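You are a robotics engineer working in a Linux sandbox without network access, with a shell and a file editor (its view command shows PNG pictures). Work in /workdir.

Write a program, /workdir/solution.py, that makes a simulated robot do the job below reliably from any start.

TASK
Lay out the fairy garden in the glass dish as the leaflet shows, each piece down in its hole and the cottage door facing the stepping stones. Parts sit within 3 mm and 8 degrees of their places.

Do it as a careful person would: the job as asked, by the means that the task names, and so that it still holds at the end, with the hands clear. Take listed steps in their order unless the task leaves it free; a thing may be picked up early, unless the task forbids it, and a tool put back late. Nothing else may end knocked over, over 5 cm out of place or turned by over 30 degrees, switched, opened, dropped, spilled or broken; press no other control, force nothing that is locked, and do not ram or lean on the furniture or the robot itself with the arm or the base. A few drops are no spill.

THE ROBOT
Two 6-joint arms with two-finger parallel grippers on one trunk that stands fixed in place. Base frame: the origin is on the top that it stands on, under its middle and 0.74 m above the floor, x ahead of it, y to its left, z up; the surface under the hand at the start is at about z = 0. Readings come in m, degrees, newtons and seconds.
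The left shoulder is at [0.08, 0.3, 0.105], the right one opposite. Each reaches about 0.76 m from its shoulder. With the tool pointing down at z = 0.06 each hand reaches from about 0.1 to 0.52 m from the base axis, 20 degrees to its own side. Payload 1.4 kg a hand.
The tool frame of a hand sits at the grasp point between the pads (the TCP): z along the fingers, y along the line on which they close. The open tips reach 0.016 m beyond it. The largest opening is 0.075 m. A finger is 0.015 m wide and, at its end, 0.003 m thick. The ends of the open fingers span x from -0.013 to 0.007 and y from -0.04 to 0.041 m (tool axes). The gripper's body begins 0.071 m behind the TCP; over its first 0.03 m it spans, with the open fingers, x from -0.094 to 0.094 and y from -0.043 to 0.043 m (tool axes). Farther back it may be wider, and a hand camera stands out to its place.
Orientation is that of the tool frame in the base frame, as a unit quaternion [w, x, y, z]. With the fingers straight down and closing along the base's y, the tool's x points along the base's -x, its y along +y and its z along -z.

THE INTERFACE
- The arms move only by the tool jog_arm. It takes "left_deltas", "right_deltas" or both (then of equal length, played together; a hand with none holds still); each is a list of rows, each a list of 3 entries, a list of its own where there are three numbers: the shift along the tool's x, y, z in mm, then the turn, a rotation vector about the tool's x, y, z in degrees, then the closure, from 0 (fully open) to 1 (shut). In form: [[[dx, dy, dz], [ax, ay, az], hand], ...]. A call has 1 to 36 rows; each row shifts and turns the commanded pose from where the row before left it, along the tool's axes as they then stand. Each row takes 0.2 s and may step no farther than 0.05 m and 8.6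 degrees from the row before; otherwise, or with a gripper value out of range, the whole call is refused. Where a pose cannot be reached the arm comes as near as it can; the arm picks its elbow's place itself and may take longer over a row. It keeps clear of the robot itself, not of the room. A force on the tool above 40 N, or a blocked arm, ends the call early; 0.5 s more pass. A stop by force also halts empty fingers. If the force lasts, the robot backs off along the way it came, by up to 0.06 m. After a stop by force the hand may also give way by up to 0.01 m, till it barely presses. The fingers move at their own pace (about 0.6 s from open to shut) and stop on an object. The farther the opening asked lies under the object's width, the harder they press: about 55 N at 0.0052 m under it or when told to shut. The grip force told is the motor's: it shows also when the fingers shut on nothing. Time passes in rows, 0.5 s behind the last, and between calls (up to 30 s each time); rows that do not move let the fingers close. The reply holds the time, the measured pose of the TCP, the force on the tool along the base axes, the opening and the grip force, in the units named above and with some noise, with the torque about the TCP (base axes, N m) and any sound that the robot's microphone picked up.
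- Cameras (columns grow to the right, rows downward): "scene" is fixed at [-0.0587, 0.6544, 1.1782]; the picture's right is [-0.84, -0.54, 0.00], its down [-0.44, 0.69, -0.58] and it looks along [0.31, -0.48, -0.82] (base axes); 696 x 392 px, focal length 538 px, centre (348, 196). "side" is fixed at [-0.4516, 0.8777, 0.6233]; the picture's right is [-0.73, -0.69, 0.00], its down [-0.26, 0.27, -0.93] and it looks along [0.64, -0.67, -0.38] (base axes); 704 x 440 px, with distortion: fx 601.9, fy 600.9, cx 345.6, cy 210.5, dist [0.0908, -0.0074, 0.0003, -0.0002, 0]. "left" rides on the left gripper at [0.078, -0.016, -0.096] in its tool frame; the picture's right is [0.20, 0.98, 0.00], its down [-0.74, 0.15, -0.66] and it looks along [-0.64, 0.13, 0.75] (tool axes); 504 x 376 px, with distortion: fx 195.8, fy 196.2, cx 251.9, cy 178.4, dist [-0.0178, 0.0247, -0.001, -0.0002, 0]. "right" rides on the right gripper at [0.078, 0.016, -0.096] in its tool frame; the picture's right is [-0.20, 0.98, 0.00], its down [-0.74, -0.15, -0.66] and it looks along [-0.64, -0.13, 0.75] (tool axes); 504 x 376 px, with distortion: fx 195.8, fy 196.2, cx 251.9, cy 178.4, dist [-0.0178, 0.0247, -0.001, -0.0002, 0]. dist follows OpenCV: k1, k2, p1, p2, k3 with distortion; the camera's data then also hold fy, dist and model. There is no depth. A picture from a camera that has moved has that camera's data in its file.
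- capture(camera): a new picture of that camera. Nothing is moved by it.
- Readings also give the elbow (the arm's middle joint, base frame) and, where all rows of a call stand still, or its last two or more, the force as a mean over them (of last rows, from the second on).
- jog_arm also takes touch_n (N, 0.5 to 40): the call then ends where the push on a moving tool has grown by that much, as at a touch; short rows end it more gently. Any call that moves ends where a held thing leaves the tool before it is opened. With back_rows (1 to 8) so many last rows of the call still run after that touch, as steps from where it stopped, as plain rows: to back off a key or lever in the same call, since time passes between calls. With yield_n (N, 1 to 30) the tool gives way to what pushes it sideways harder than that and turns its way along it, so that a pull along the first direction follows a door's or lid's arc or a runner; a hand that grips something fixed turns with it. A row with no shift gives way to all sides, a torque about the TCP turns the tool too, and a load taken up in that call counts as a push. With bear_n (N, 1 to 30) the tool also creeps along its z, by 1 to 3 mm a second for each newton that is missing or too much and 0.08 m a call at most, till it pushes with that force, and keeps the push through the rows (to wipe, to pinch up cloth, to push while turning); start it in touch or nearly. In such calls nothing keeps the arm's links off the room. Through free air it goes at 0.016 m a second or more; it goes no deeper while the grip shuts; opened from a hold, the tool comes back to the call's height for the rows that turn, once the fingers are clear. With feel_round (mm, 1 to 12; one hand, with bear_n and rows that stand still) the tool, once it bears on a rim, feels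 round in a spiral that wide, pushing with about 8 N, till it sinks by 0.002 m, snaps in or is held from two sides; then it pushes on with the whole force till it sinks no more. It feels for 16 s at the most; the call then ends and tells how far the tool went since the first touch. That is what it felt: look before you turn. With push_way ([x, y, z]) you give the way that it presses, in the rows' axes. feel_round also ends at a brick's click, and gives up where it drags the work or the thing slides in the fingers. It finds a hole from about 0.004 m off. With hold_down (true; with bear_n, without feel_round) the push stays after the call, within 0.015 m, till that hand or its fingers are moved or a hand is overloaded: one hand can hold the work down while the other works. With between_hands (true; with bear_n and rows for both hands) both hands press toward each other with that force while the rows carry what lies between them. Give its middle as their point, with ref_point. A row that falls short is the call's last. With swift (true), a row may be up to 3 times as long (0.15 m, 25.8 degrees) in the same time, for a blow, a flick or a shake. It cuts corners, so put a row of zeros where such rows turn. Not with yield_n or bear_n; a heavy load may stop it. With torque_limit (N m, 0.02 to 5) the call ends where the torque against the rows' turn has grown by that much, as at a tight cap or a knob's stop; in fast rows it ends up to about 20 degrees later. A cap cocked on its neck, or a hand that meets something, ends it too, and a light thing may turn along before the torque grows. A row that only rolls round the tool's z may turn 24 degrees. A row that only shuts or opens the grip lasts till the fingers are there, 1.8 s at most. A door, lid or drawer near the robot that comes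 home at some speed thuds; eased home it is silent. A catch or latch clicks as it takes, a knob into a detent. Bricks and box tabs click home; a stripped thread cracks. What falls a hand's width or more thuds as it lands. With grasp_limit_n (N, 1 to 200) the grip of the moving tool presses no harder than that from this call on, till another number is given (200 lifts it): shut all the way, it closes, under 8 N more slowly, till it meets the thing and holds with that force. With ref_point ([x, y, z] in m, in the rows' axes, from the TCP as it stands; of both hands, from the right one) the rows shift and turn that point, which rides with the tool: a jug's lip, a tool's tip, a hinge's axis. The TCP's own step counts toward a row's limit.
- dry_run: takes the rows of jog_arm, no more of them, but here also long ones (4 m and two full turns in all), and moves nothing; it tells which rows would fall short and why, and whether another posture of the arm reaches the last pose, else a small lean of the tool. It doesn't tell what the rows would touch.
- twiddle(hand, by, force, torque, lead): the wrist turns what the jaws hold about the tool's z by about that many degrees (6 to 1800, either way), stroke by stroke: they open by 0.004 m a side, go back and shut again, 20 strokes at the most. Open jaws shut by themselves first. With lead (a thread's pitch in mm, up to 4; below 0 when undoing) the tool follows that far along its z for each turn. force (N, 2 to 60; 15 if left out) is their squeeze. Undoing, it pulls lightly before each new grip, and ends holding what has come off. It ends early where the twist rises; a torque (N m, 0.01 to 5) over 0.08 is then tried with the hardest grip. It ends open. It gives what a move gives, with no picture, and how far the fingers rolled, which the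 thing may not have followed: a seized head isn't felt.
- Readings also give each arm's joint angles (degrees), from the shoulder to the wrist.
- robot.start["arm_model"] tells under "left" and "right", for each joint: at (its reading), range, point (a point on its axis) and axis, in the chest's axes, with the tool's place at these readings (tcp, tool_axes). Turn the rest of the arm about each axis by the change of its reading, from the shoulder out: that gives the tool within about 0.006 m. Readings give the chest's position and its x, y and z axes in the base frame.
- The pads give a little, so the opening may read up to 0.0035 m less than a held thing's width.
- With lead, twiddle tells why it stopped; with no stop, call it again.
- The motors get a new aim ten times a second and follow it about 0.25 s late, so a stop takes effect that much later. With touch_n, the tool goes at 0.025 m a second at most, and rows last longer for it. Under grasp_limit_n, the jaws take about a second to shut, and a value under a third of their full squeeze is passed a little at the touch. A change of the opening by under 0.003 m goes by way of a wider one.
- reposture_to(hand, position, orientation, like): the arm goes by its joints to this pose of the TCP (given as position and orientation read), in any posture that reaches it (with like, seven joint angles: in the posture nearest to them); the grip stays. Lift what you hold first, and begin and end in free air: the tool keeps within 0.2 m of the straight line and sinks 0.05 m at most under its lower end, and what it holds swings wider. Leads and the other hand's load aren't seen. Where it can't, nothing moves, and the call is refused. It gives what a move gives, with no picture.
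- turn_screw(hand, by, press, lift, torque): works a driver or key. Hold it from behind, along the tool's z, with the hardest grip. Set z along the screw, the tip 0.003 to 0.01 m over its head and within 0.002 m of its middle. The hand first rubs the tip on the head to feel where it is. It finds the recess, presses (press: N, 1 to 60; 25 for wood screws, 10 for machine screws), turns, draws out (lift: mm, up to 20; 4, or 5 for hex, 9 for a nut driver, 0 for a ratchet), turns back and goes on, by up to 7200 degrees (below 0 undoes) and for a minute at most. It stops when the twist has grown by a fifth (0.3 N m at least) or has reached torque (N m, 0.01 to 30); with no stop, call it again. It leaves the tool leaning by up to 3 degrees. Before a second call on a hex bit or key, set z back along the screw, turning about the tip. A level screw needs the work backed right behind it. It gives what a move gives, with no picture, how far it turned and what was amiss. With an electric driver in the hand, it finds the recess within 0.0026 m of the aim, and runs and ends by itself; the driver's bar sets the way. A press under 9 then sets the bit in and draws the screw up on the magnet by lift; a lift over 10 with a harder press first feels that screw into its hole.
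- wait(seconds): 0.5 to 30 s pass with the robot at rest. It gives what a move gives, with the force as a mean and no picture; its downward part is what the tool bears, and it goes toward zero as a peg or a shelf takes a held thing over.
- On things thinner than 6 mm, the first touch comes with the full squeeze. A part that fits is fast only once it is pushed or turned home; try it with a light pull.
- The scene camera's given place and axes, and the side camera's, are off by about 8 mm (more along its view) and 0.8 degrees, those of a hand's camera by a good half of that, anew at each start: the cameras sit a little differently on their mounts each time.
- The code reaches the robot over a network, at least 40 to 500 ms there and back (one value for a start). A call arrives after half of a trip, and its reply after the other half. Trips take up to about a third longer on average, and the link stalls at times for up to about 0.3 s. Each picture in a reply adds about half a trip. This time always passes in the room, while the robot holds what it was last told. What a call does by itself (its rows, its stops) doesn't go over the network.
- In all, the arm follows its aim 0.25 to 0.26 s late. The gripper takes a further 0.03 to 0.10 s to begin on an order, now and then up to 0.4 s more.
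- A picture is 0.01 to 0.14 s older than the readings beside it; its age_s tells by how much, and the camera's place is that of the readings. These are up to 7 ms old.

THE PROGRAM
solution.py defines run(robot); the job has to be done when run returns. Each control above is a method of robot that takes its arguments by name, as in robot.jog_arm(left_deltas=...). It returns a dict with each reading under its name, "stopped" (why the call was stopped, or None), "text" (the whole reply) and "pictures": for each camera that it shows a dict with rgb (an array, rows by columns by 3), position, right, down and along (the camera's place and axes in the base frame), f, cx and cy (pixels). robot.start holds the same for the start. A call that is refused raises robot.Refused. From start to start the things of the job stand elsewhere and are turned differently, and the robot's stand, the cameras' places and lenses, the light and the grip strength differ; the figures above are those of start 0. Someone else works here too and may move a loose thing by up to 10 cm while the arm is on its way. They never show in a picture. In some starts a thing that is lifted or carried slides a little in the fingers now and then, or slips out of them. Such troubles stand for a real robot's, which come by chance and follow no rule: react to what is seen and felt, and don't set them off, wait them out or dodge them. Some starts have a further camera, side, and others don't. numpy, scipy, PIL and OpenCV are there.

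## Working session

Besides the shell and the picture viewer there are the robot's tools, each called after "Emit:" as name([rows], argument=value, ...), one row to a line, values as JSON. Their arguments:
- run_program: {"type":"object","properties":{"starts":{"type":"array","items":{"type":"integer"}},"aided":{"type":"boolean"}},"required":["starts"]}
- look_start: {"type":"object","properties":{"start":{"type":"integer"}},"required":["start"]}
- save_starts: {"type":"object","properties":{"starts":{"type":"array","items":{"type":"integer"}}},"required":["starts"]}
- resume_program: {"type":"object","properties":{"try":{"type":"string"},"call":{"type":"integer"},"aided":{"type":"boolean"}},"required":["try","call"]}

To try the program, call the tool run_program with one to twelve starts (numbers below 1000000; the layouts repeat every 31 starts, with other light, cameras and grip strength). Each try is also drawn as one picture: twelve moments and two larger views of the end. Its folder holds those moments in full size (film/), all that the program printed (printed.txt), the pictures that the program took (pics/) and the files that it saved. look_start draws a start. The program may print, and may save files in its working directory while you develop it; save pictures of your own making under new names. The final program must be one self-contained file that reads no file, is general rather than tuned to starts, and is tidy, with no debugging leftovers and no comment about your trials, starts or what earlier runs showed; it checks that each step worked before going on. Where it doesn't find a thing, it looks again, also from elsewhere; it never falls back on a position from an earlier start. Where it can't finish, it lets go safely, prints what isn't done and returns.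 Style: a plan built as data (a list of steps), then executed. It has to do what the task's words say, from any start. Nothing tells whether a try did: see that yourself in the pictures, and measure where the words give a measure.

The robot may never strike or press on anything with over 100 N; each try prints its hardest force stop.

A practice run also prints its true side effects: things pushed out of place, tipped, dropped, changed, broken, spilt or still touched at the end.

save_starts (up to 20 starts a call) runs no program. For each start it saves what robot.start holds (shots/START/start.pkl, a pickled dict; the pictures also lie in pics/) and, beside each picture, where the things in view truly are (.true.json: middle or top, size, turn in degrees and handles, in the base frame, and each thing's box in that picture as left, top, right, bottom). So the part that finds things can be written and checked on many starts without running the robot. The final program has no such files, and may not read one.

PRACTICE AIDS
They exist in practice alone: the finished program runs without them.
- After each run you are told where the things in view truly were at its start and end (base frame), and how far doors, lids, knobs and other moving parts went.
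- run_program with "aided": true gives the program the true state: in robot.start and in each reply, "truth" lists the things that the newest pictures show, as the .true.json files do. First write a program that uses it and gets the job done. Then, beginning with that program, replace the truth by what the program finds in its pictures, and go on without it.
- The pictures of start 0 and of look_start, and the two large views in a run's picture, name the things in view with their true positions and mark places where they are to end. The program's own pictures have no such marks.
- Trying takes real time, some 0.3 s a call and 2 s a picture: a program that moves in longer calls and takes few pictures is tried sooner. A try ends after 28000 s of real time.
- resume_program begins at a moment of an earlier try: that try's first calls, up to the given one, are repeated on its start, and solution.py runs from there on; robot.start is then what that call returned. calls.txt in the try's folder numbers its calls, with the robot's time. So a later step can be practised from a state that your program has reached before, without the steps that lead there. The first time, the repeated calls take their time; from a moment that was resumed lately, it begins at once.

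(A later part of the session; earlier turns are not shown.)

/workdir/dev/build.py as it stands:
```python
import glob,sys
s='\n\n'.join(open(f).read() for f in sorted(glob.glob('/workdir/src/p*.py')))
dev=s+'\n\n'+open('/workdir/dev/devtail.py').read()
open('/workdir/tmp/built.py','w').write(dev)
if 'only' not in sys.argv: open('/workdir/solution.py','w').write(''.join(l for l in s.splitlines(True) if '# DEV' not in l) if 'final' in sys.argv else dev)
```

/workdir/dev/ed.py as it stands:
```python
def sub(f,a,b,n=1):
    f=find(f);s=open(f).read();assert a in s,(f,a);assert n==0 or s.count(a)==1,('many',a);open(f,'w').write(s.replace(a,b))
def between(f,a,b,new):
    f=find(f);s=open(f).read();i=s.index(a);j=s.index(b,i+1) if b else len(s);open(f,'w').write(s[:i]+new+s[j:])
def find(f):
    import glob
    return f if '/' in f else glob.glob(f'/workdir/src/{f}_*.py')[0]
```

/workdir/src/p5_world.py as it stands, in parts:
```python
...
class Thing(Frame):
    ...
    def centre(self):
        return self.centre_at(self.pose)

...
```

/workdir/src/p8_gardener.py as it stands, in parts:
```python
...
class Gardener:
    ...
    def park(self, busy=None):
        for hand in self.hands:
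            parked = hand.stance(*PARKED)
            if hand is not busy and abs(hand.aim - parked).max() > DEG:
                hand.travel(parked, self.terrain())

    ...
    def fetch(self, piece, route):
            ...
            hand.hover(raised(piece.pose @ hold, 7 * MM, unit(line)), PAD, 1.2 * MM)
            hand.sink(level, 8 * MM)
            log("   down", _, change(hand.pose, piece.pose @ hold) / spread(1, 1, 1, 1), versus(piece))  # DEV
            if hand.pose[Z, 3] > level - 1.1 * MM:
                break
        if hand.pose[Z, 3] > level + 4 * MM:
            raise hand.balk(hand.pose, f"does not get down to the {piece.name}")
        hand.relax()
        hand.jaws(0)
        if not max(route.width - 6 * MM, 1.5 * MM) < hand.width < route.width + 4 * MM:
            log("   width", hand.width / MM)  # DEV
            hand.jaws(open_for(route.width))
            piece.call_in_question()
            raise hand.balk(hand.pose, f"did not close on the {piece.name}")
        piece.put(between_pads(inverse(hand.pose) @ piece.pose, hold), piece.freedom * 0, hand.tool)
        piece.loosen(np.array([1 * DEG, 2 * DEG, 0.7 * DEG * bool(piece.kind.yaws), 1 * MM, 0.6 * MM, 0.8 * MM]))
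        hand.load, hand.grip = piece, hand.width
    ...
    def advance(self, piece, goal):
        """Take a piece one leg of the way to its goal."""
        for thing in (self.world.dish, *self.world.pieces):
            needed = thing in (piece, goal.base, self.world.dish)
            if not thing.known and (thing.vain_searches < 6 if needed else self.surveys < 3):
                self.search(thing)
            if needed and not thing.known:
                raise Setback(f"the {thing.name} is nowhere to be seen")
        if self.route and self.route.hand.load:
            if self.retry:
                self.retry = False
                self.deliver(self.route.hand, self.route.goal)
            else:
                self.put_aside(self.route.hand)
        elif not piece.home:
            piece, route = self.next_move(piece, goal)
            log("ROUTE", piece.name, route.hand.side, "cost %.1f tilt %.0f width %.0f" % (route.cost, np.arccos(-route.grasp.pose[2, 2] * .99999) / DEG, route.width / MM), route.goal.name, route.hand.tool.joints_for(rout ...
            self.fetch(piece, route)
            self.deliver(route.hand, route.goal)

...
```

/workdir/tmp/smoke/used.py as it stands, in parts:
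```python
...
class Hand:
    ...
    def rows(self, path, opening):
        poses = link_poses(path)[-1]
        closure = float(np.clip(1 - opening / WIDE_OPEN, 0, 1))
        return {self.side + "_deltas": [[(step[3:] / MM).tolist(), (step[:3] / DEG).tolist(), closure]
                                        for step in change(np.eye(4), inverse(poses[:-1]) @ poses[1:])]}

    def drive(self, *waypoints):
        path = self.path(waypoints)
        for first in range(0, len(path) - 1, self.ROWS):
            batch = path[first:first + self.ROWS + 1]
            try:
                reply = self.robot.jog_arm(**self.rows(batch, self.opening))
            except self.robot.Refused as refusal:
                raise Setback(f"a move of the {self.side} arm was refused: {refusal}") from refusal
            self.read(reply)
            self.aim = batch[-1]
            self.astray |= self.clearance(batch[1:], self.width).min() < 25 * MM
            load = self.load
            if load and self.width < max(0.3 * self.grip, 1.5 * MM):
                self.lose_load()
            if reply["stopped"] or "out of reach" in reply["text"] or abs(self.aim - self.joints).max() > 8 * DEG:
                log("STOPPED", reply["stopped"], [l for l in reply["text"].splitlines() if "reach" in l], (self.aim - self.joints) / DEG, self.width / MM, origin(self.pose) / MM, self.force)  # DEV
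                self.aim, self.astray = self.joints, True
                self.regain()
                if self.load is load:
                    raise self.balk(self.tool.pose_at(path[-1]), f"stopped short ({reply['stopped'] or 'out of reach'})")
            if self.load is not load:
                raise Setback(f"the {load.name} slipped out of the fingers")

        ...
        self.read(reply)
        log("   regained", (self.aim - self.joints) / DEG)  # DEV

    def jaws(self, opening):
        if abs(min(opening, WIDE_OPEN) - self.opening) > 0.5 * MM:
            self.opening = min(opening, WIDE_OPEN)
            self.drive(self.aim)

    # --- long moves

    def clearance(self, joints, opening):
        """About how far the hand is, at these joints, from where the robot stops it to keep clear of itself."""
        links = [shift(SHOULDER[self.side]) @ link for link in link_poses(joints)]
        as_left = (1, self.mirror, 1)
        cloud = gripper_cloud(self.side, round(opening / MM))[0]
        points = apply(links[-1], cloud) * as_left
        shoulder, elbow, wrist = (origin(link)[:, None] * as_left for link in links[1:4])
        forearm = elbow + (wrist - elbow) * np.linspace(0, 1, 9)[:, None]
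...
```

```bash
cd /workdir; cat dev/devtail.py; cat dev/lg; grep -n "ROUTE chimney" runs/036_start106/out.txt | head; cat src/p2b*.py
```

```text
import sys,time,traceback,pickle,os,json;sys.path.insert(0,'/workdir/dev')
np.set_printoptions(precision=1,suppress=True,linewidth=200,floatmode='fixed')
cv2.setNumThreads(1)
_R=[None]
_TN={'pond':'toy pond','stone':'stepping stone','cottage':'toy cottage','roof':'cottage roof','chimney':'chimney pot','fern':'button fern','moss':'moss plug','fence':'picket fence','dish':'planting dish','holder':'ornament holder'}
def log(*a): print(getattr(_R[0],'n',''),*[f'{x:.2f}' if isinstance(x,float) else x for x in a])
def versus(th,base=None):
    tr=getattr(_R[0],'__dict__',{}).get('truth') or []
    def true(t):
        c=[u for u in tr if u['name']==_TN.get(t.name,t.name)]
        return min(c,key=lambda u:length(t.centre-u['centre'])) if c else None
    u=true(th);b=true(base) if isinstance(base,Thing) else None
    if not u: return ''
    e=th.centre-u['centre']-((base.centre-b['centre'])*(1,1,0) if b else 0)
    return f"| err {e/MM} tilt {th.tilt/DEG:.0f}/{u['tilt']} foot {u['foot_top_z'][0]}"
class _P(pickle.Pickler):
    def persistent_id(s,o):
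        if o is _R[0]: return ('robot',)
        if isinstance(o,type) and globals().get(o.__name__) is o: return ('cls',o.__name__)
        for n,k in KINDS.items():
            if o is k: return ('kind',n)
            if o is k.shape: return ('shape',n)
        if isinstance(o,Shape): return ('shape','dish' if o.radius>.1 else 'fern' if o.radius>.035 else 'moss')
class _U(pickle.Unpickler):
    def persistent_load(s,p): return _R[0] if p[0]=='robot' else globals()[p[1]] if p[0]=='cls' else KINDS[p[1]] if p[0]=='kind' else KINDS[p[1]].shape
_adv=Gardener.advance
def _advance(self,*a):
    if os.path.exists('tape.pkl') and hasattr(_R[0],'_f') and '_f' in _R[0].__dict__:
        os.makedirs('snap',exist_ok=True)
        with open(f'snap/{_R[0].n}.pkl','wb') as f: _P(f).dump(self)
    return _adv(self,*a)
Gardener.advance=_advance
_run=run
def run(robot):
    from rec import Rec
    so=sys.stdout;sys.stdout=open('out.txt','w',buffering=1);_R[0]=Rec(robot);t=time.time()
    import shutil,resource;shutil.copy('/workdir/tmp/built.py','used.py')
    try:
        if robot.start.get('time',1)>0:
            r,n=open('/workdir/tmp/resume.txt').read().split();_R[0].n=int(n)
            work(_U(open(f'/workdir/runs/{r}/snap/{n}.pkl','rb')).load())
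        else: _run(_R[0])
        if robot.start.get('truth') or 'truth' in _R[0].__dict__: _R[0].capture(camera='scene')
    except Exception: traceback.print_exc(file=sys.stdout);print('CRASH',file=so)
    print('real',round(time.time()-t),'cpu',round(time.process_time()),'MB',resource.getrusage(0).ru_maxrss//1000);sys.stdout=so
#!/bin/bash
# lg RUN from to [grep -v pattern]
awk -v a=$2 -v b=$3 '{if($1~/^[0-9]+$/)n=$1; if(n>=a&&n<=b)print}' /workdir/runs/$1/out.txt | uniq | grep -Ev "${4:-^$}" | sed -E 's/ +/ /g; s/\[ /[/g; s/-0\.0 /0 /g; s/([[ ])0\.0/\10/g' | cut -c1-${5:-170}
551:720 ROUTE chimney left cost 34.8 tilt 40 width 14 None [-123.3  -21.8  151.8   21.7  -28.4  -40.6]
610:784 ROUTE chimney left cost 12.8 tilt 15 width 14 roof peg [-124.8  -17.3  147.5   46.7  -14.9  107.3]
627:830 ROUTE chimney left cost 26.6 tilt 27 width 14 roof peg [-79.8  33.5  85.8  39.9  14.2  28.9]
# ------------------------------------------------------------------------------ the kit

SOIL = 50
# The dish's holes: x, y, depth, and the radius or the two half sides. The cottage is at +y.
HOLES = {
    "pond": (78, -25, 6, 23.35),
    "door stone": (4, 0, 6, 13.35),
    "gate stone": (-3, -40, 6, 13.35),
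    "cottage": (0, 50, 8, 23.1, 19.1),
    "right toadstool": (48, 18, 14, 6.1),
    "left toadstool": (-48, 14, 14, 6.1),
    "front toadstool": (-46, -36, 14, 6.1),
    "left fern": (-95, 52, 16, 18.3),
    "right fern": (95, 52, 16, 18.3),
    "moss": (-96, -26, 10, 19.35),
    "left fence": (-62, -75, 10, 27, 3.05),
    "right fence": (58, -75, 10, 27, 3.05),
}
# Seats on other pieces: that piece, the height of the seat on it, and its depth.
MOUNTS = {"cottage top": ("cottage", 33.1, 9), "roof peg": ("roof", 30, 11)}
# The plants: the radius and height of the plug, the profile of the leaves, and their roughness.
PLANTS = {"fern": (17, 30, ((5, 30), (17, 58), (14, 80)), 1.5), "moss": (18.1, 22, ((18.2, 22), (14, 31), (5, 36)), 3)}
HOLDER_SLOTS = shift([(50 * MM, 0, 11 * MM), (85 * MM, 0, 11 * MM)]) @ turn(Z, 90 * DEG)
GLASS_RIM = [Solid(wall) for side in (1, -1)
             for wall in (box(1.5, 92, 0, 56, x=133.5 * side), box(135, 1.5, 0, 56, y=90.5 * side))]


@lru_cache
def dish_shape(filled=frozenset()):
    mouths = [ring(*size, SOIL, x, y, 24) if len(size) == 1 else rectangle(*size, SOIL, x, y)
              for name, (x, y, _, *size) in HOLES.items() if name not in filled]
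    return Shape(Solid(box(135, 92, 0, SOIL), trust=0), Patch(rectangle(131, 88, SOIL), "soil", 0.05, darker=False),
                 *(Patch(mouth, "dark") for mouth in mouths), step=5)


def holder_shape():
    holes = [Patch(ring(7, 20, x, count=16), trust=2) for x in (-75, -30, 15)]
    return Shape(Solid(box(100, 37.5, 0, 20), "wood", trust=0.4), *holes, step=5)


def cottage_shape():
    def on_front(outline, paint):
        return Patch([(x, -18.2, z) for x, z in outline], paint, trust=0.5)
    door = on_front([(-5.6, 8), (5.6, 8), (5.6, 26), (2.5, 30), (-2.5, 30), (-5.6, 26)], "blue")
    windows = [on_front(rectangle(4.2, 5.2, 0, x, 25.3)[:, :2], "dark") for x in (-14.3, 14.3)]
    return Shape(Solid(box(22.1, 18.05, 0, 42.1), "cream"), Patch(rectangle(12.85, 8.8, 42.1)), door, *windows)


def roof_shape():
    tiles = Solid(np.vstack([rectangle(26.2, 22.5, 9), rectangle(26.1, 7.2, 30)]), "red")
    return Shape(tiles, Solid(box(12, 8, 0, 9), trust=0), Solid(turned((2.85, 30), (2.85, 41))))


def toadstool_shape(paint):
    cap = turned((5, 28), (9, 29.8), (11.8, 31.7), (12, 34), (11.9, 37.5), (10.8, 41), (8.6, 43.6), (4.5, 45.5))
    return Shape(Solid(cap, paint), Solid(turned((4.9, 0), (4.9, 28)), "pale"))


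def fence_shape():
    pickets = [np.vstack([box(3.5, 2, 11, 32.7, x), [(x, 2, 37.2), (x, -2, 37.2)]]) for x in np.arange(-2, 3) * 11.25]
    rails = [Solid(box(26, 2, 0, 11), trust=0.7), Solid(box(25, 1.5, 22.5, 26.5), trust=0.5)]
    return Shape(*rails, *(Solid(picket, "pale") for picket in pickets))


@lru_cache
def plant_shape(name, sunk=0):
    """A plug with its leaves. One that is `sunk` into the soil shows the mouth of its hole round it."""
    radius, height, leaves, rough = PLANTS[name]
    plug = Solid(turned((radius, 0), (radius + 0.2, height)), "dark")
    mouth = [Patch(ring(radius + 1.2, sunk))] if sunk else []
    return Shape(plug, Solid(turned(*leaves), "green", trust=0), *mouth, rough=rough)


def leaflet_shape():
    sheet = [(0, 210, 0), (0, -210, 0), (134, -210, 264), (134, 210, 264)]
    stand = Solid(sheet + [(193, 210, 0), (193, -210, 0)], trust=0)
    return Shape(stand, Patch(sheet, "paper", darker=False), step=12)


# A way to pinch a piece: the height on it, the turn of the jaws' line from its y, the width there,
# what this grip costs more than the best one, and how far the hand may be pitched about the jaws' line.
Grip = namedtuple("Grip", "height angle width cost pitches", defaults=(0, (-140, 140)))
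TOADSTOOL_GRIPS = (Grip(34, 0, 24), Grip(18, 0, 10, 10, (-120, -85)))

# mark: the paint that gives a thing away, and the height and radius of that patch of paint.
# yaws: the turns about its upright that leave it the same; none for a round thing.
# tips: the ways it can have fallen over, as turns about x and y.
Kind = namedtuple("Kind", "shape mark yaws tips grips", defaults=((), ()))
ROLLED = ((0, 90),)
LEANING = ((0, 30), (0, 55), (0, 77))
KINDS = {
    "dish": Kind(dish_shape(), ("soil", SOIL, (131, 88)), (0,)),
    "holder": Kind(holder_shape(), ("wood", 18, (100, 38)), (0,)),
    "leaflet": Kind(leaflet_shape(), ("paper", 0, (210,)), (0,)),
    "pond": Kind(Shape(Solid(turned((21.9, 0), (22, 16.1))), Patch(ring(17.8, 16.1), "blue", darker=False)),
                 ("blue", 16, 18), (), ROLLED, [Grip(15, 0, 44)]),
    "roof": Kind(roof_shape(), ("red", 20, 24), (0, 180), ((32, 0), (126, 0), (0, 90)),
                 [Grip(18, 90, 52), Grip(9, 0, 45, 15)]),
    "fern": Kind(plant_shape("fern"), ("green", 52, 17), (), ROLLED, [Grip(25, 0, 36)]),
    "moss": Kind(plant_shape("moss"), ("green", 28, 18), (), ROLLED, [Grip(19, 0, 36), Grip(23, 0, 36, 10)]),
    "red toadstool": Kind(toadstool_shape("red"), ("red", 37, 12), (), LEANING, TOADSTOOL_GRIPS),
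    "yellow toadstool": Kind(toadstool_shape("yellow"), ("yellow", 37, 12), (), LEANING, TOADSTOOL_GRIPS),
    "cottage": Kind(cottage_shape(), ("cream", 38, 22), (0,), ((90, 0), (-90, 0), (0, 90), (0, -90)),
                    [Grip(30, 0, 36), Grip(30, 90, 44)]),
    "chimney": Kind(Shape(Solid(turned((7.1, 0), (7.1, 19.7)), "terracotta"), Patch(ring(3.4, 19.7, count=16))),
                    ("terracotta", 13, 8), (), ROLLED, [Grip(14, 0, 14)]),
    "stone": Kind(Shape(Solid(turned((11.9, 0), (11.95, 15)), "pale")), ("light", 15, 12), (), ROLLED,
                  [Grip(14.5, 0, 24)]),
    "fence": Kind(fence_shape(), ("light", 24, 20), (0, 180), ((90, 0),), [Grip(26, 90, 52), Grip(28, 0, 4, 10)]),
}
```

```bash
cd /workdir/dev; ./lg 036_start106 720 860 'DRY' 190 | head -70; grep -n "^73[0-9]\|^74[0-2]" ../runs/036_start106/calls.txt | cut -c1-250 | head -14
```

```text
720 ROUTE chimney left cost 34.8 tilt 40 width 14 None [-123.3 -21.8 151.8 21.7 -28.4 -40.6]
Setback: the left hand finds no free way.
784 ROUTE chimney left cost 12.8 tilt 15 width 14 roof peg [-124.8 -17.3 147.5 46.7 -14.9 107.3]
788 sight chimney 0.85 [0 0 0 -0.1 0.3 0] | err [4.7 -0.8 -0.1] tilt 0/0 foot 0
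789 regained [0.2 0.2 0 -0.1 0 0.1]
791 hover 0 [0.2 -1.8 0.6] [0 0.1 0.1]
792 sight chimney 0.88 [0 0 0 -0.2 0.2 0] | err [4.6 -0.6 -0.1] tilt 0/0 foot 0
793 regained [0.1 0.1 0 -0.2 0 0.1]
796 regained [-0.2 0.1 0 0 -0.1 -0.1]
798 hover 1 [-0.3 -0.7 1.3] [0 0 0.1]
800 down 0 [0 0.1 0.1 0.7 -0.2 0.2] | err [4.6 -0.6 -0.1] tilt 0/0 foot 0
802 width 00
Setback: the left hand did not close on the chimney.
Looking for the chimney.
804 regained [0 0 0 0 0 -0.0]
805 tight way 2.00 0
809 regained [0.3 0.2 -0.1 -0.1 0.2 0.2]
826 find chimney [(0.52, 2.71, 112, -180, 6, 92)]
826 searched chimney True | err [4.7 -1.3 -1.6] tilt 92/90 foot -0.003
830 ROUTE chimney left cost 26.6 tilt 27 width 14 roof peg [-79.8 33.5 85.8 39.9 14.2 28.9]
833 sight chimney 0.76 [-0.3 0.4 -2.0 -0.9 0.4 0.5] | err [4.1 -1.0 -1.2] tilt 92/90 foot -0.003
835 hover 0 [0.2 1.6 -1.9] [0.3 0 0.3]
836 sight chimney 0.81 [1.4 -0.6 0.1 -0.1 0.1 0] | err [4.0 -0.9 -0.9] tilt 91/90 foot -0.003
836 gone red toadstool 02 | err [-45.3 33.6 12.7] tilt 0/77 foot -0.012
837 regained [-0.1 0.1 -0.1 0 -0.1 -0.1]
839 hover 0 [-0.9 0.3 0.6] [0.3 0.2 0]
841 down 0 [0.4 0.2 0.1 -0.5 0.8 -0.6] | err [4.0 -0.9 -0.9] tilt 91/90 foot -0.003
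843 held 11.90 [0 0.3 0 0.9 0 0.4] | err [3.7 -0.2 -0.9] tilt 91/90 foot -0.002
845 regained [0 -0.1 0.1 -0.1 0 0.1]
848 watch [52.8 55.6] [0.1 0.8 0 -0.8 0.2 -0.4] | err [0.8 -0.3 0] tilt 0/179 foot 0.15
849 regained [0 0.1 -0.1 0 0.1 0.1]
850 hover 0 [0.2 0.9 -1.1] [0 -0.4 0.1]
851 watch [50.3 50.9] [0.1 0.1 0 0 0 -0.0] | err [0.2 -0.2 -0.6] tilt 1/179 foot 0.125
852 hover 0 [0.4 -0.1 0.5] [0 0 0.1]
855 landed 0 10.0 of 5.0 [1.0 -0.7 -0.5 -0.5 1.4 -1.3] [-0.3 1.8 6.2] | err [0.8 -0.3 -1.2] tilt 1/179 foot 0.109
859 verify 0.76 True [-0.2 -0.3 0 -0.2 0.3 0] | err [-0.2 -0.3 0.5] tilt 0/180 foot 0.106
730:730 605.5 s dry_run
731:731 605.7 s dry_run
732:732 606.0 s dry_run
733:733 606.2 s dry_run
734:734 606.4 s dry_run
735:735 606.6 s dry_run
736:736 606.9 s dry_run
737:737 607.5 s dry_run
738:738 607.8 s dry_run
739:739 608.0 s dry_run
740:740 608.2 s dry_run
741:741 608.5 s dry_run
742:742 608.7 s dry_run
```

```bash
cd /workdir; sed -n 798,803p runs/036_start106/calls.txt; cat > solution.py <<'E'
def run(robot):
    def ch(r):
        return [(t['centre'],t['tilt']) for t in r.get('truth',[]) if 'chim' in t['name']]
    w=robot.start['left_gripper_width']
    print(w,robot.start['left_position'],ch(robot.capture(camera='left')))
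    while w>0.008:
        w-=0.006
        r=robot.jog_arm(left_deltas=[[[0,0,0],[0,0,0],min(1,1-w/.075)]])
        print(r['left_gripper_width'],r['left_gripper_force'],ch(robot.capture(camera='left')))
E
```

```text
798 662.4 s jog_arm
799 663.3 s jog_arm
800 664.3 s jog_arm
801 665.2 s jog_arm
802 666.5 s jog_arm
803 667.7 s jog_arm
```

Emit:
resume_program(try="036_start106", call=801, aided=true)

```text
start 106: the program ran to its end; ended at 683 s after 25 calls; force stops 0; side effects: fg chimney is still touched; picture: runs/037_start106/film.png
truly, at the start (base frame, m): planting dish middle [0.255, 0.1, 0.028], turned -90.0 degrees; stepping stone middle [0.116, 0.147, 0.008], turned -59.0 degrees; stepping stone middle [0.489, 0.476, 0.008], turned -59.0 degrees; toy pond middle [0.277, 0.403, 0.008], turned -15.0 degrees; moss plug middle [0.395, 0.044, 0.018], turned 171.0 degrees; toy cottage middle [0.236, -0.318, 0.021], turned 46.0 degrees; button fern middle [0.363, 0.398, 0.041], turned -100.0 degrees; button fern middle [0.185, 0.334, 0.041], turned 104.0 degrees; red toadstool middle [0.152, -0.112, 0.023], turned 88.0 degrees; red toadstool middle [0.394, -0.013, 0.023], turned 60.0 degrees; yellow toadstool middle [0.435, -0.303, 0.023], turned -48.0 degrees; picket fence middle [0.334, -0.22, 0.03], turned 5.0 degrees; picket fence middle [0.338, -0.255, 0.03], turned 5.0 degrees; cottage roof middle [0.089, -0.141, 0.021], turned 37.0 degrees; chimney pot middle [-0.013, 0.07, 0.01], turned -28.0 degrees; glass tube middle [0.345, -0.397, 0.066], turned -90.0 degrees
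truly, at the end (base frame, m): planting dish middle [0.255, 0.1, 0.028], turned -90.0 degrees; stepping stone middle [0.254, 0.096, 0.052], turned 55.0 degrees; stepping stone middle [0.215, 0.103, 0.052], turned -85.0 degrees; toy pond middle [0.231, 0.022, 0.052], turned 162.0 degrees; moss plug middle [0.395, 0.044, 0.018], turned 171.0 degrees; toy cottage middle [0.306, 0.101, 0.063], turned -90.0 degrees; button fern middle [0.363, 0.398, 0.041], turned -100.0 degrees; button fern middle [0.185, 0.334, 0.041], turned 104.0 degrees; red toadstool middle [0.152, -0.112, 0.023], turned 88.0 degrees; red toadstool middle [0.394, -0.013, 0.023], turned 60.0 degrees; yellow toadstool middle [0.435, -0.303, 0.023], turned -48.0 degrees; picket fence middle [0.334, -0.22, 0.03], turned 5.0 degrees; picket fence middle [0.338, -0.255, 0.03], turned 5.0 degrees; cottage roof middle [0.306, 0.1, 0.097], turned 90.0 degrees; chimney pot middle [0.004, 0.084, 0.01], turned -29.0 degrees; glass tube middle [0.345, -0.397, 0.066], turned -90.0 degrees
0.075 [0.0176, 0.0954, 0.022] [([-0.013, 0.07, 0.01], 0)]
0.069 0.1 [([-0.013, 0.07, 0.01], 0)]
0.063 0.0 [([-0.013, 0.07, 0.01], 0)]
0.057 0.0 [([-0.013, 0.07, 0.01], 0)]
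0.051 0.1 [([-0.005, 0.075, 0.01], 0)]
0.045 0.1 [([-0.005, 0.075, 0.01], 0)]
0.039 0.0 [([-0.005, 0.076, 0.01], 0)]
0.033 0.0 [([0.002, 0.082, 0.01], 0)]
0.027 0.0 [([0.002, 0.082, 0.01], 0)]
0.021 0.0 [([0.002, 0.082, 0.01], 0)]
0.015 0.0 [([0.005, 0.085, 0.01], 0)]
0.0124 32.0 [([0.004, 0.084, 0.01], 2)]
0.012 59.2 [([0.004, 0.084, 0.01], 2)]
```

```bash
cd /workdir; cat > solution.py <<'E'
def run(robot):
    def ch(r):
        return [(t['centre'],t['tilt']) for t in r.get('truth',[]) if 'chim' in t['name']]
    for f in (5,200):
        r=robot.jog_arm(left_deltas=[[[0,0,0],[0,0,0],1]],grasp_limit_n=f)
        print(r['time'],r['left_gripper_width'],r['left_gripper_force'],ch(robot.capture(camera='left')))
E
```

```text
(no output)
```

Emit:
resume_program(try="036_start106", call=801, aided=true)

```text
start 106: the program ran to its end; ended at 672 s after 4 calls; force stops 0; side effects: fg chimney is still touched; picture: runs/038_start106/film.png
truly, at the start (base frame, m): planting dish middle [0.255, 0.1, 0.028], turned -90.0 degrees; stepping stone middle [0.116, 0.147, 0.008], turned -59.0 degrees; stepping stone middle [0.489, 0.476, 0.008], turned -59.0 degrees; toy pond middle [0.277, 0.403, 0.008], turned -15.0 degrees; moss plug middle [0.395, 0.044, 0.018], turned 171.0 degrees; toy cottage middle [0.236, -0.318, 0.021], turned 46.0 degrees; button fern middle [0.363, 0.398, 0.041], turned -100.0 degrees; button fern middle [0.185, 0.334, 0.041], turned 104.0 degrees; red toadstool middle [0.152, -0.112, 0.023], turned 88.0 degrees; red toadstool middle [0.394, -0.013, 0.023], turned 60.0 degrees; yellow toadstool middle [0.435, -0.303, 0.023], turned -48.0 degrees; picket fence middle [0.334, -0.22, 0.03], turned 5.0 degrees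; picket fence middle [0.338, -0.255, 0.03], turned 5.0 degrees; cottage roof middle [0.089, -0.141, 0.021], turned 37.0 degrees; chimney pot middle [-0.013, 0.07, 0.01], turned -28.0 degrees; glass tube middle [0.345, -0.397, 0.066], turned -90.0 degrees
truly, at the end (base frame, m): planting dish middle [0.255, 0.1, 0.028], turned -90.0 degrees; stepping stone middle [0.254, 0.096, 0.052], turned 55.0 degrees; stepping stone middle [0.215, 0.103, 0.052], turned -85.0 degrees; toy pond middle [0.231, 0.022, 0.052], turned 162.0 degrees; moss plug middle [0.395, 0.044, 0.018], turned 171.0 degrees; toy cottage middle [0.306, 0.101, 0.063], turned -90.0 degrees; button fern middle [0.363, 0.398, 0.041], turned -100.0 degrees; button fern middle [0.185, 0.334, 0.041], turned 104.0 degrees; red toadstool middle [0.152, -0.112, 0.023], turned 88.0 degrees; red toadstool middle [0.394, -0.013, 0.023], turned 60.0 degrees; yellow toadstool middle [0.435, -0.303, 0.023], turned -48.0 degrees; picket fence middle [0.334, -0.22, 0.03], turned 5.0 degrees; picket fence middle [0.338, -0.255, 0.03], turned 5.0 degrees; cottage roof middle [0.306, 0.1, 0.097], turned 90.0 degrees; chimney pot middle [0.005, 0.083, 0.01], turned -30.0 degrees; glass tube middle [0.345, -0.397, 0.066], turned -90.0 degrees
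670.3 0.0128 4.2 [([0.005, 0.083, 0.01], 0)]
671.6 0.012 52.5 [([0.005, 0.083, 0.01], 0)]
```

```bash
cd /workdir/dev; cat > _e.py <<'E'
from ed import *
sub('p6','''    def drive(self, *waypoints):
''','''    def drive(self, *waypoints, **limits):
''')
sub('p6','self.robot.jog_arm(**self.rows(batch, self.opening))','self.robot.jog_arm(**self.rows(batch, self.opening), **limits)')
sub('p6','''    # --- long moves
''','''    def pinch(self):
        """Shut the jaws: slowly and lightly at first, so that they don't flick a light piece away, then firmly."""
        self.opening = 0.0
        for force in (5, 200):
            self.drive(self.aim, grasp_limit_n=force)

    # --- long moves
''')
sub('p8','hand.jaws(0)','hand.pinch()')
sub('p8','''        elif not piece.home:
''','''        elif not piece.home:
            if piece.centre[X] < 0.18:  # near the trunk, a hand left over the dish would bar the other's way
                self.park()
''')
E
python _e.py; cd ..; python dev/build.py; cat dev/smoke.py; cat dev/rec.py
```

```text
# smoke.py RUN : run solution.py on a tape's survey, up to the first move after it
import runpy,sys,os
from rec import *
class F(Replay):
    def __getattr__(s,name):
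        if s.n<66: return Replay.__getattr__(s,name)
        def call(**k):
            if name=='dry_run': assert 0<len([*k.values()][0])<=36;return {'text':''}
            raise End(name)
        return call
os.makedirs('/workdir/tmp/smoke',exist_ok=True);os.chdir('/workdir/tmp/smoke')
try: runpy.run_path('/workdir/solution.py')['run'](F(sys.argv[1]))
except End as e: print('end',e,file=sys.stderr)
import pickle,sys,time
class Rec:
    def __init__(s,robot):
        s._r=robot;s.start=robot.start;s.Refused=robot.Refused;s._f=open('tape.pkl','wb');s.n=0
        pickle.dump(('start',{},dict(robot.start)),s._f)
    def __getattr__(s,name):
        def call(**kw):
            s.n+=1
            if s.n>1250: raise RuntimeError('cap')
            try: r=getattr(s._r,name)(**kw)
            except s.Refused as e:
                pickle.dump((name,kw,'refused '+str(e)),s._f);s._f.flush();raise
            pickle.dump((name,kw,dict(r)),s._f);s._f.flush();s.last=r
            if r.get('truth'): s.truth=r['truth']
            return r
        return call
def tape(run):
    import glob
    d=run if run.startswith('/') else sorted(glob.glob(f'/workdir/runs/*{run}'))[-1]
    with open(d+'/tape.pkl','rb') as f:
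        while True:
            try: yield pickle.load(f)
            except Exception: return
class End(BaseException): pass
class Replay:
    class Refused(Exception): pass
    def __init__(s,run,stop=None): s._t=tape(run);s.start=next(s._t)[2];s.n=0;s.stop=stop;s.truth=s.start.get('truth')
    def __getattr__(s,name):
        def call(**kw):
            s.n+=1
            if s.stop and s.n>s.stop: raise End('stop')
            try: n,k,r=next(s._t)
            except StopIteration: raise End('tape over')
            if n!=name: raise End(f'diverged at {s.n}: {name} vs {n}')
            if isinstance(r,str): raise s.Refused(r)
            if r.get('truth'): s.truth=r['truth']
            s.last=r
            return r
        return call
```

```bash
cd /workdir/dev; time python smoke.py 036_start94; tail -5 ../tmp/smoke/out.txt | cut -c1-200; df -h /workdir | tail -1
```

```text
66 find stone [(0.65, 4.43, 247, 792, 0, 0), (0.63, 4.16, 302, 843, 0, 0)]
66 find stone [(0.63, 4.16, 302, 843, 0, 0)]
66     stands fence 0.46 [-0.9 -1.7 -0.0]
66     stands fence 0.45 [ 0.7  0.7 -0.0]
66 ROUTE pond left cost 7.4 tilt 15 width 44 pond [  63.9   50.0   61.3   67.5   13.3 -108.1]
/dev/vda        252G   16G   66G  20% /end jog_arm

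real	0m41.177s
user	0m40.793s
sys	0m0.325s
```

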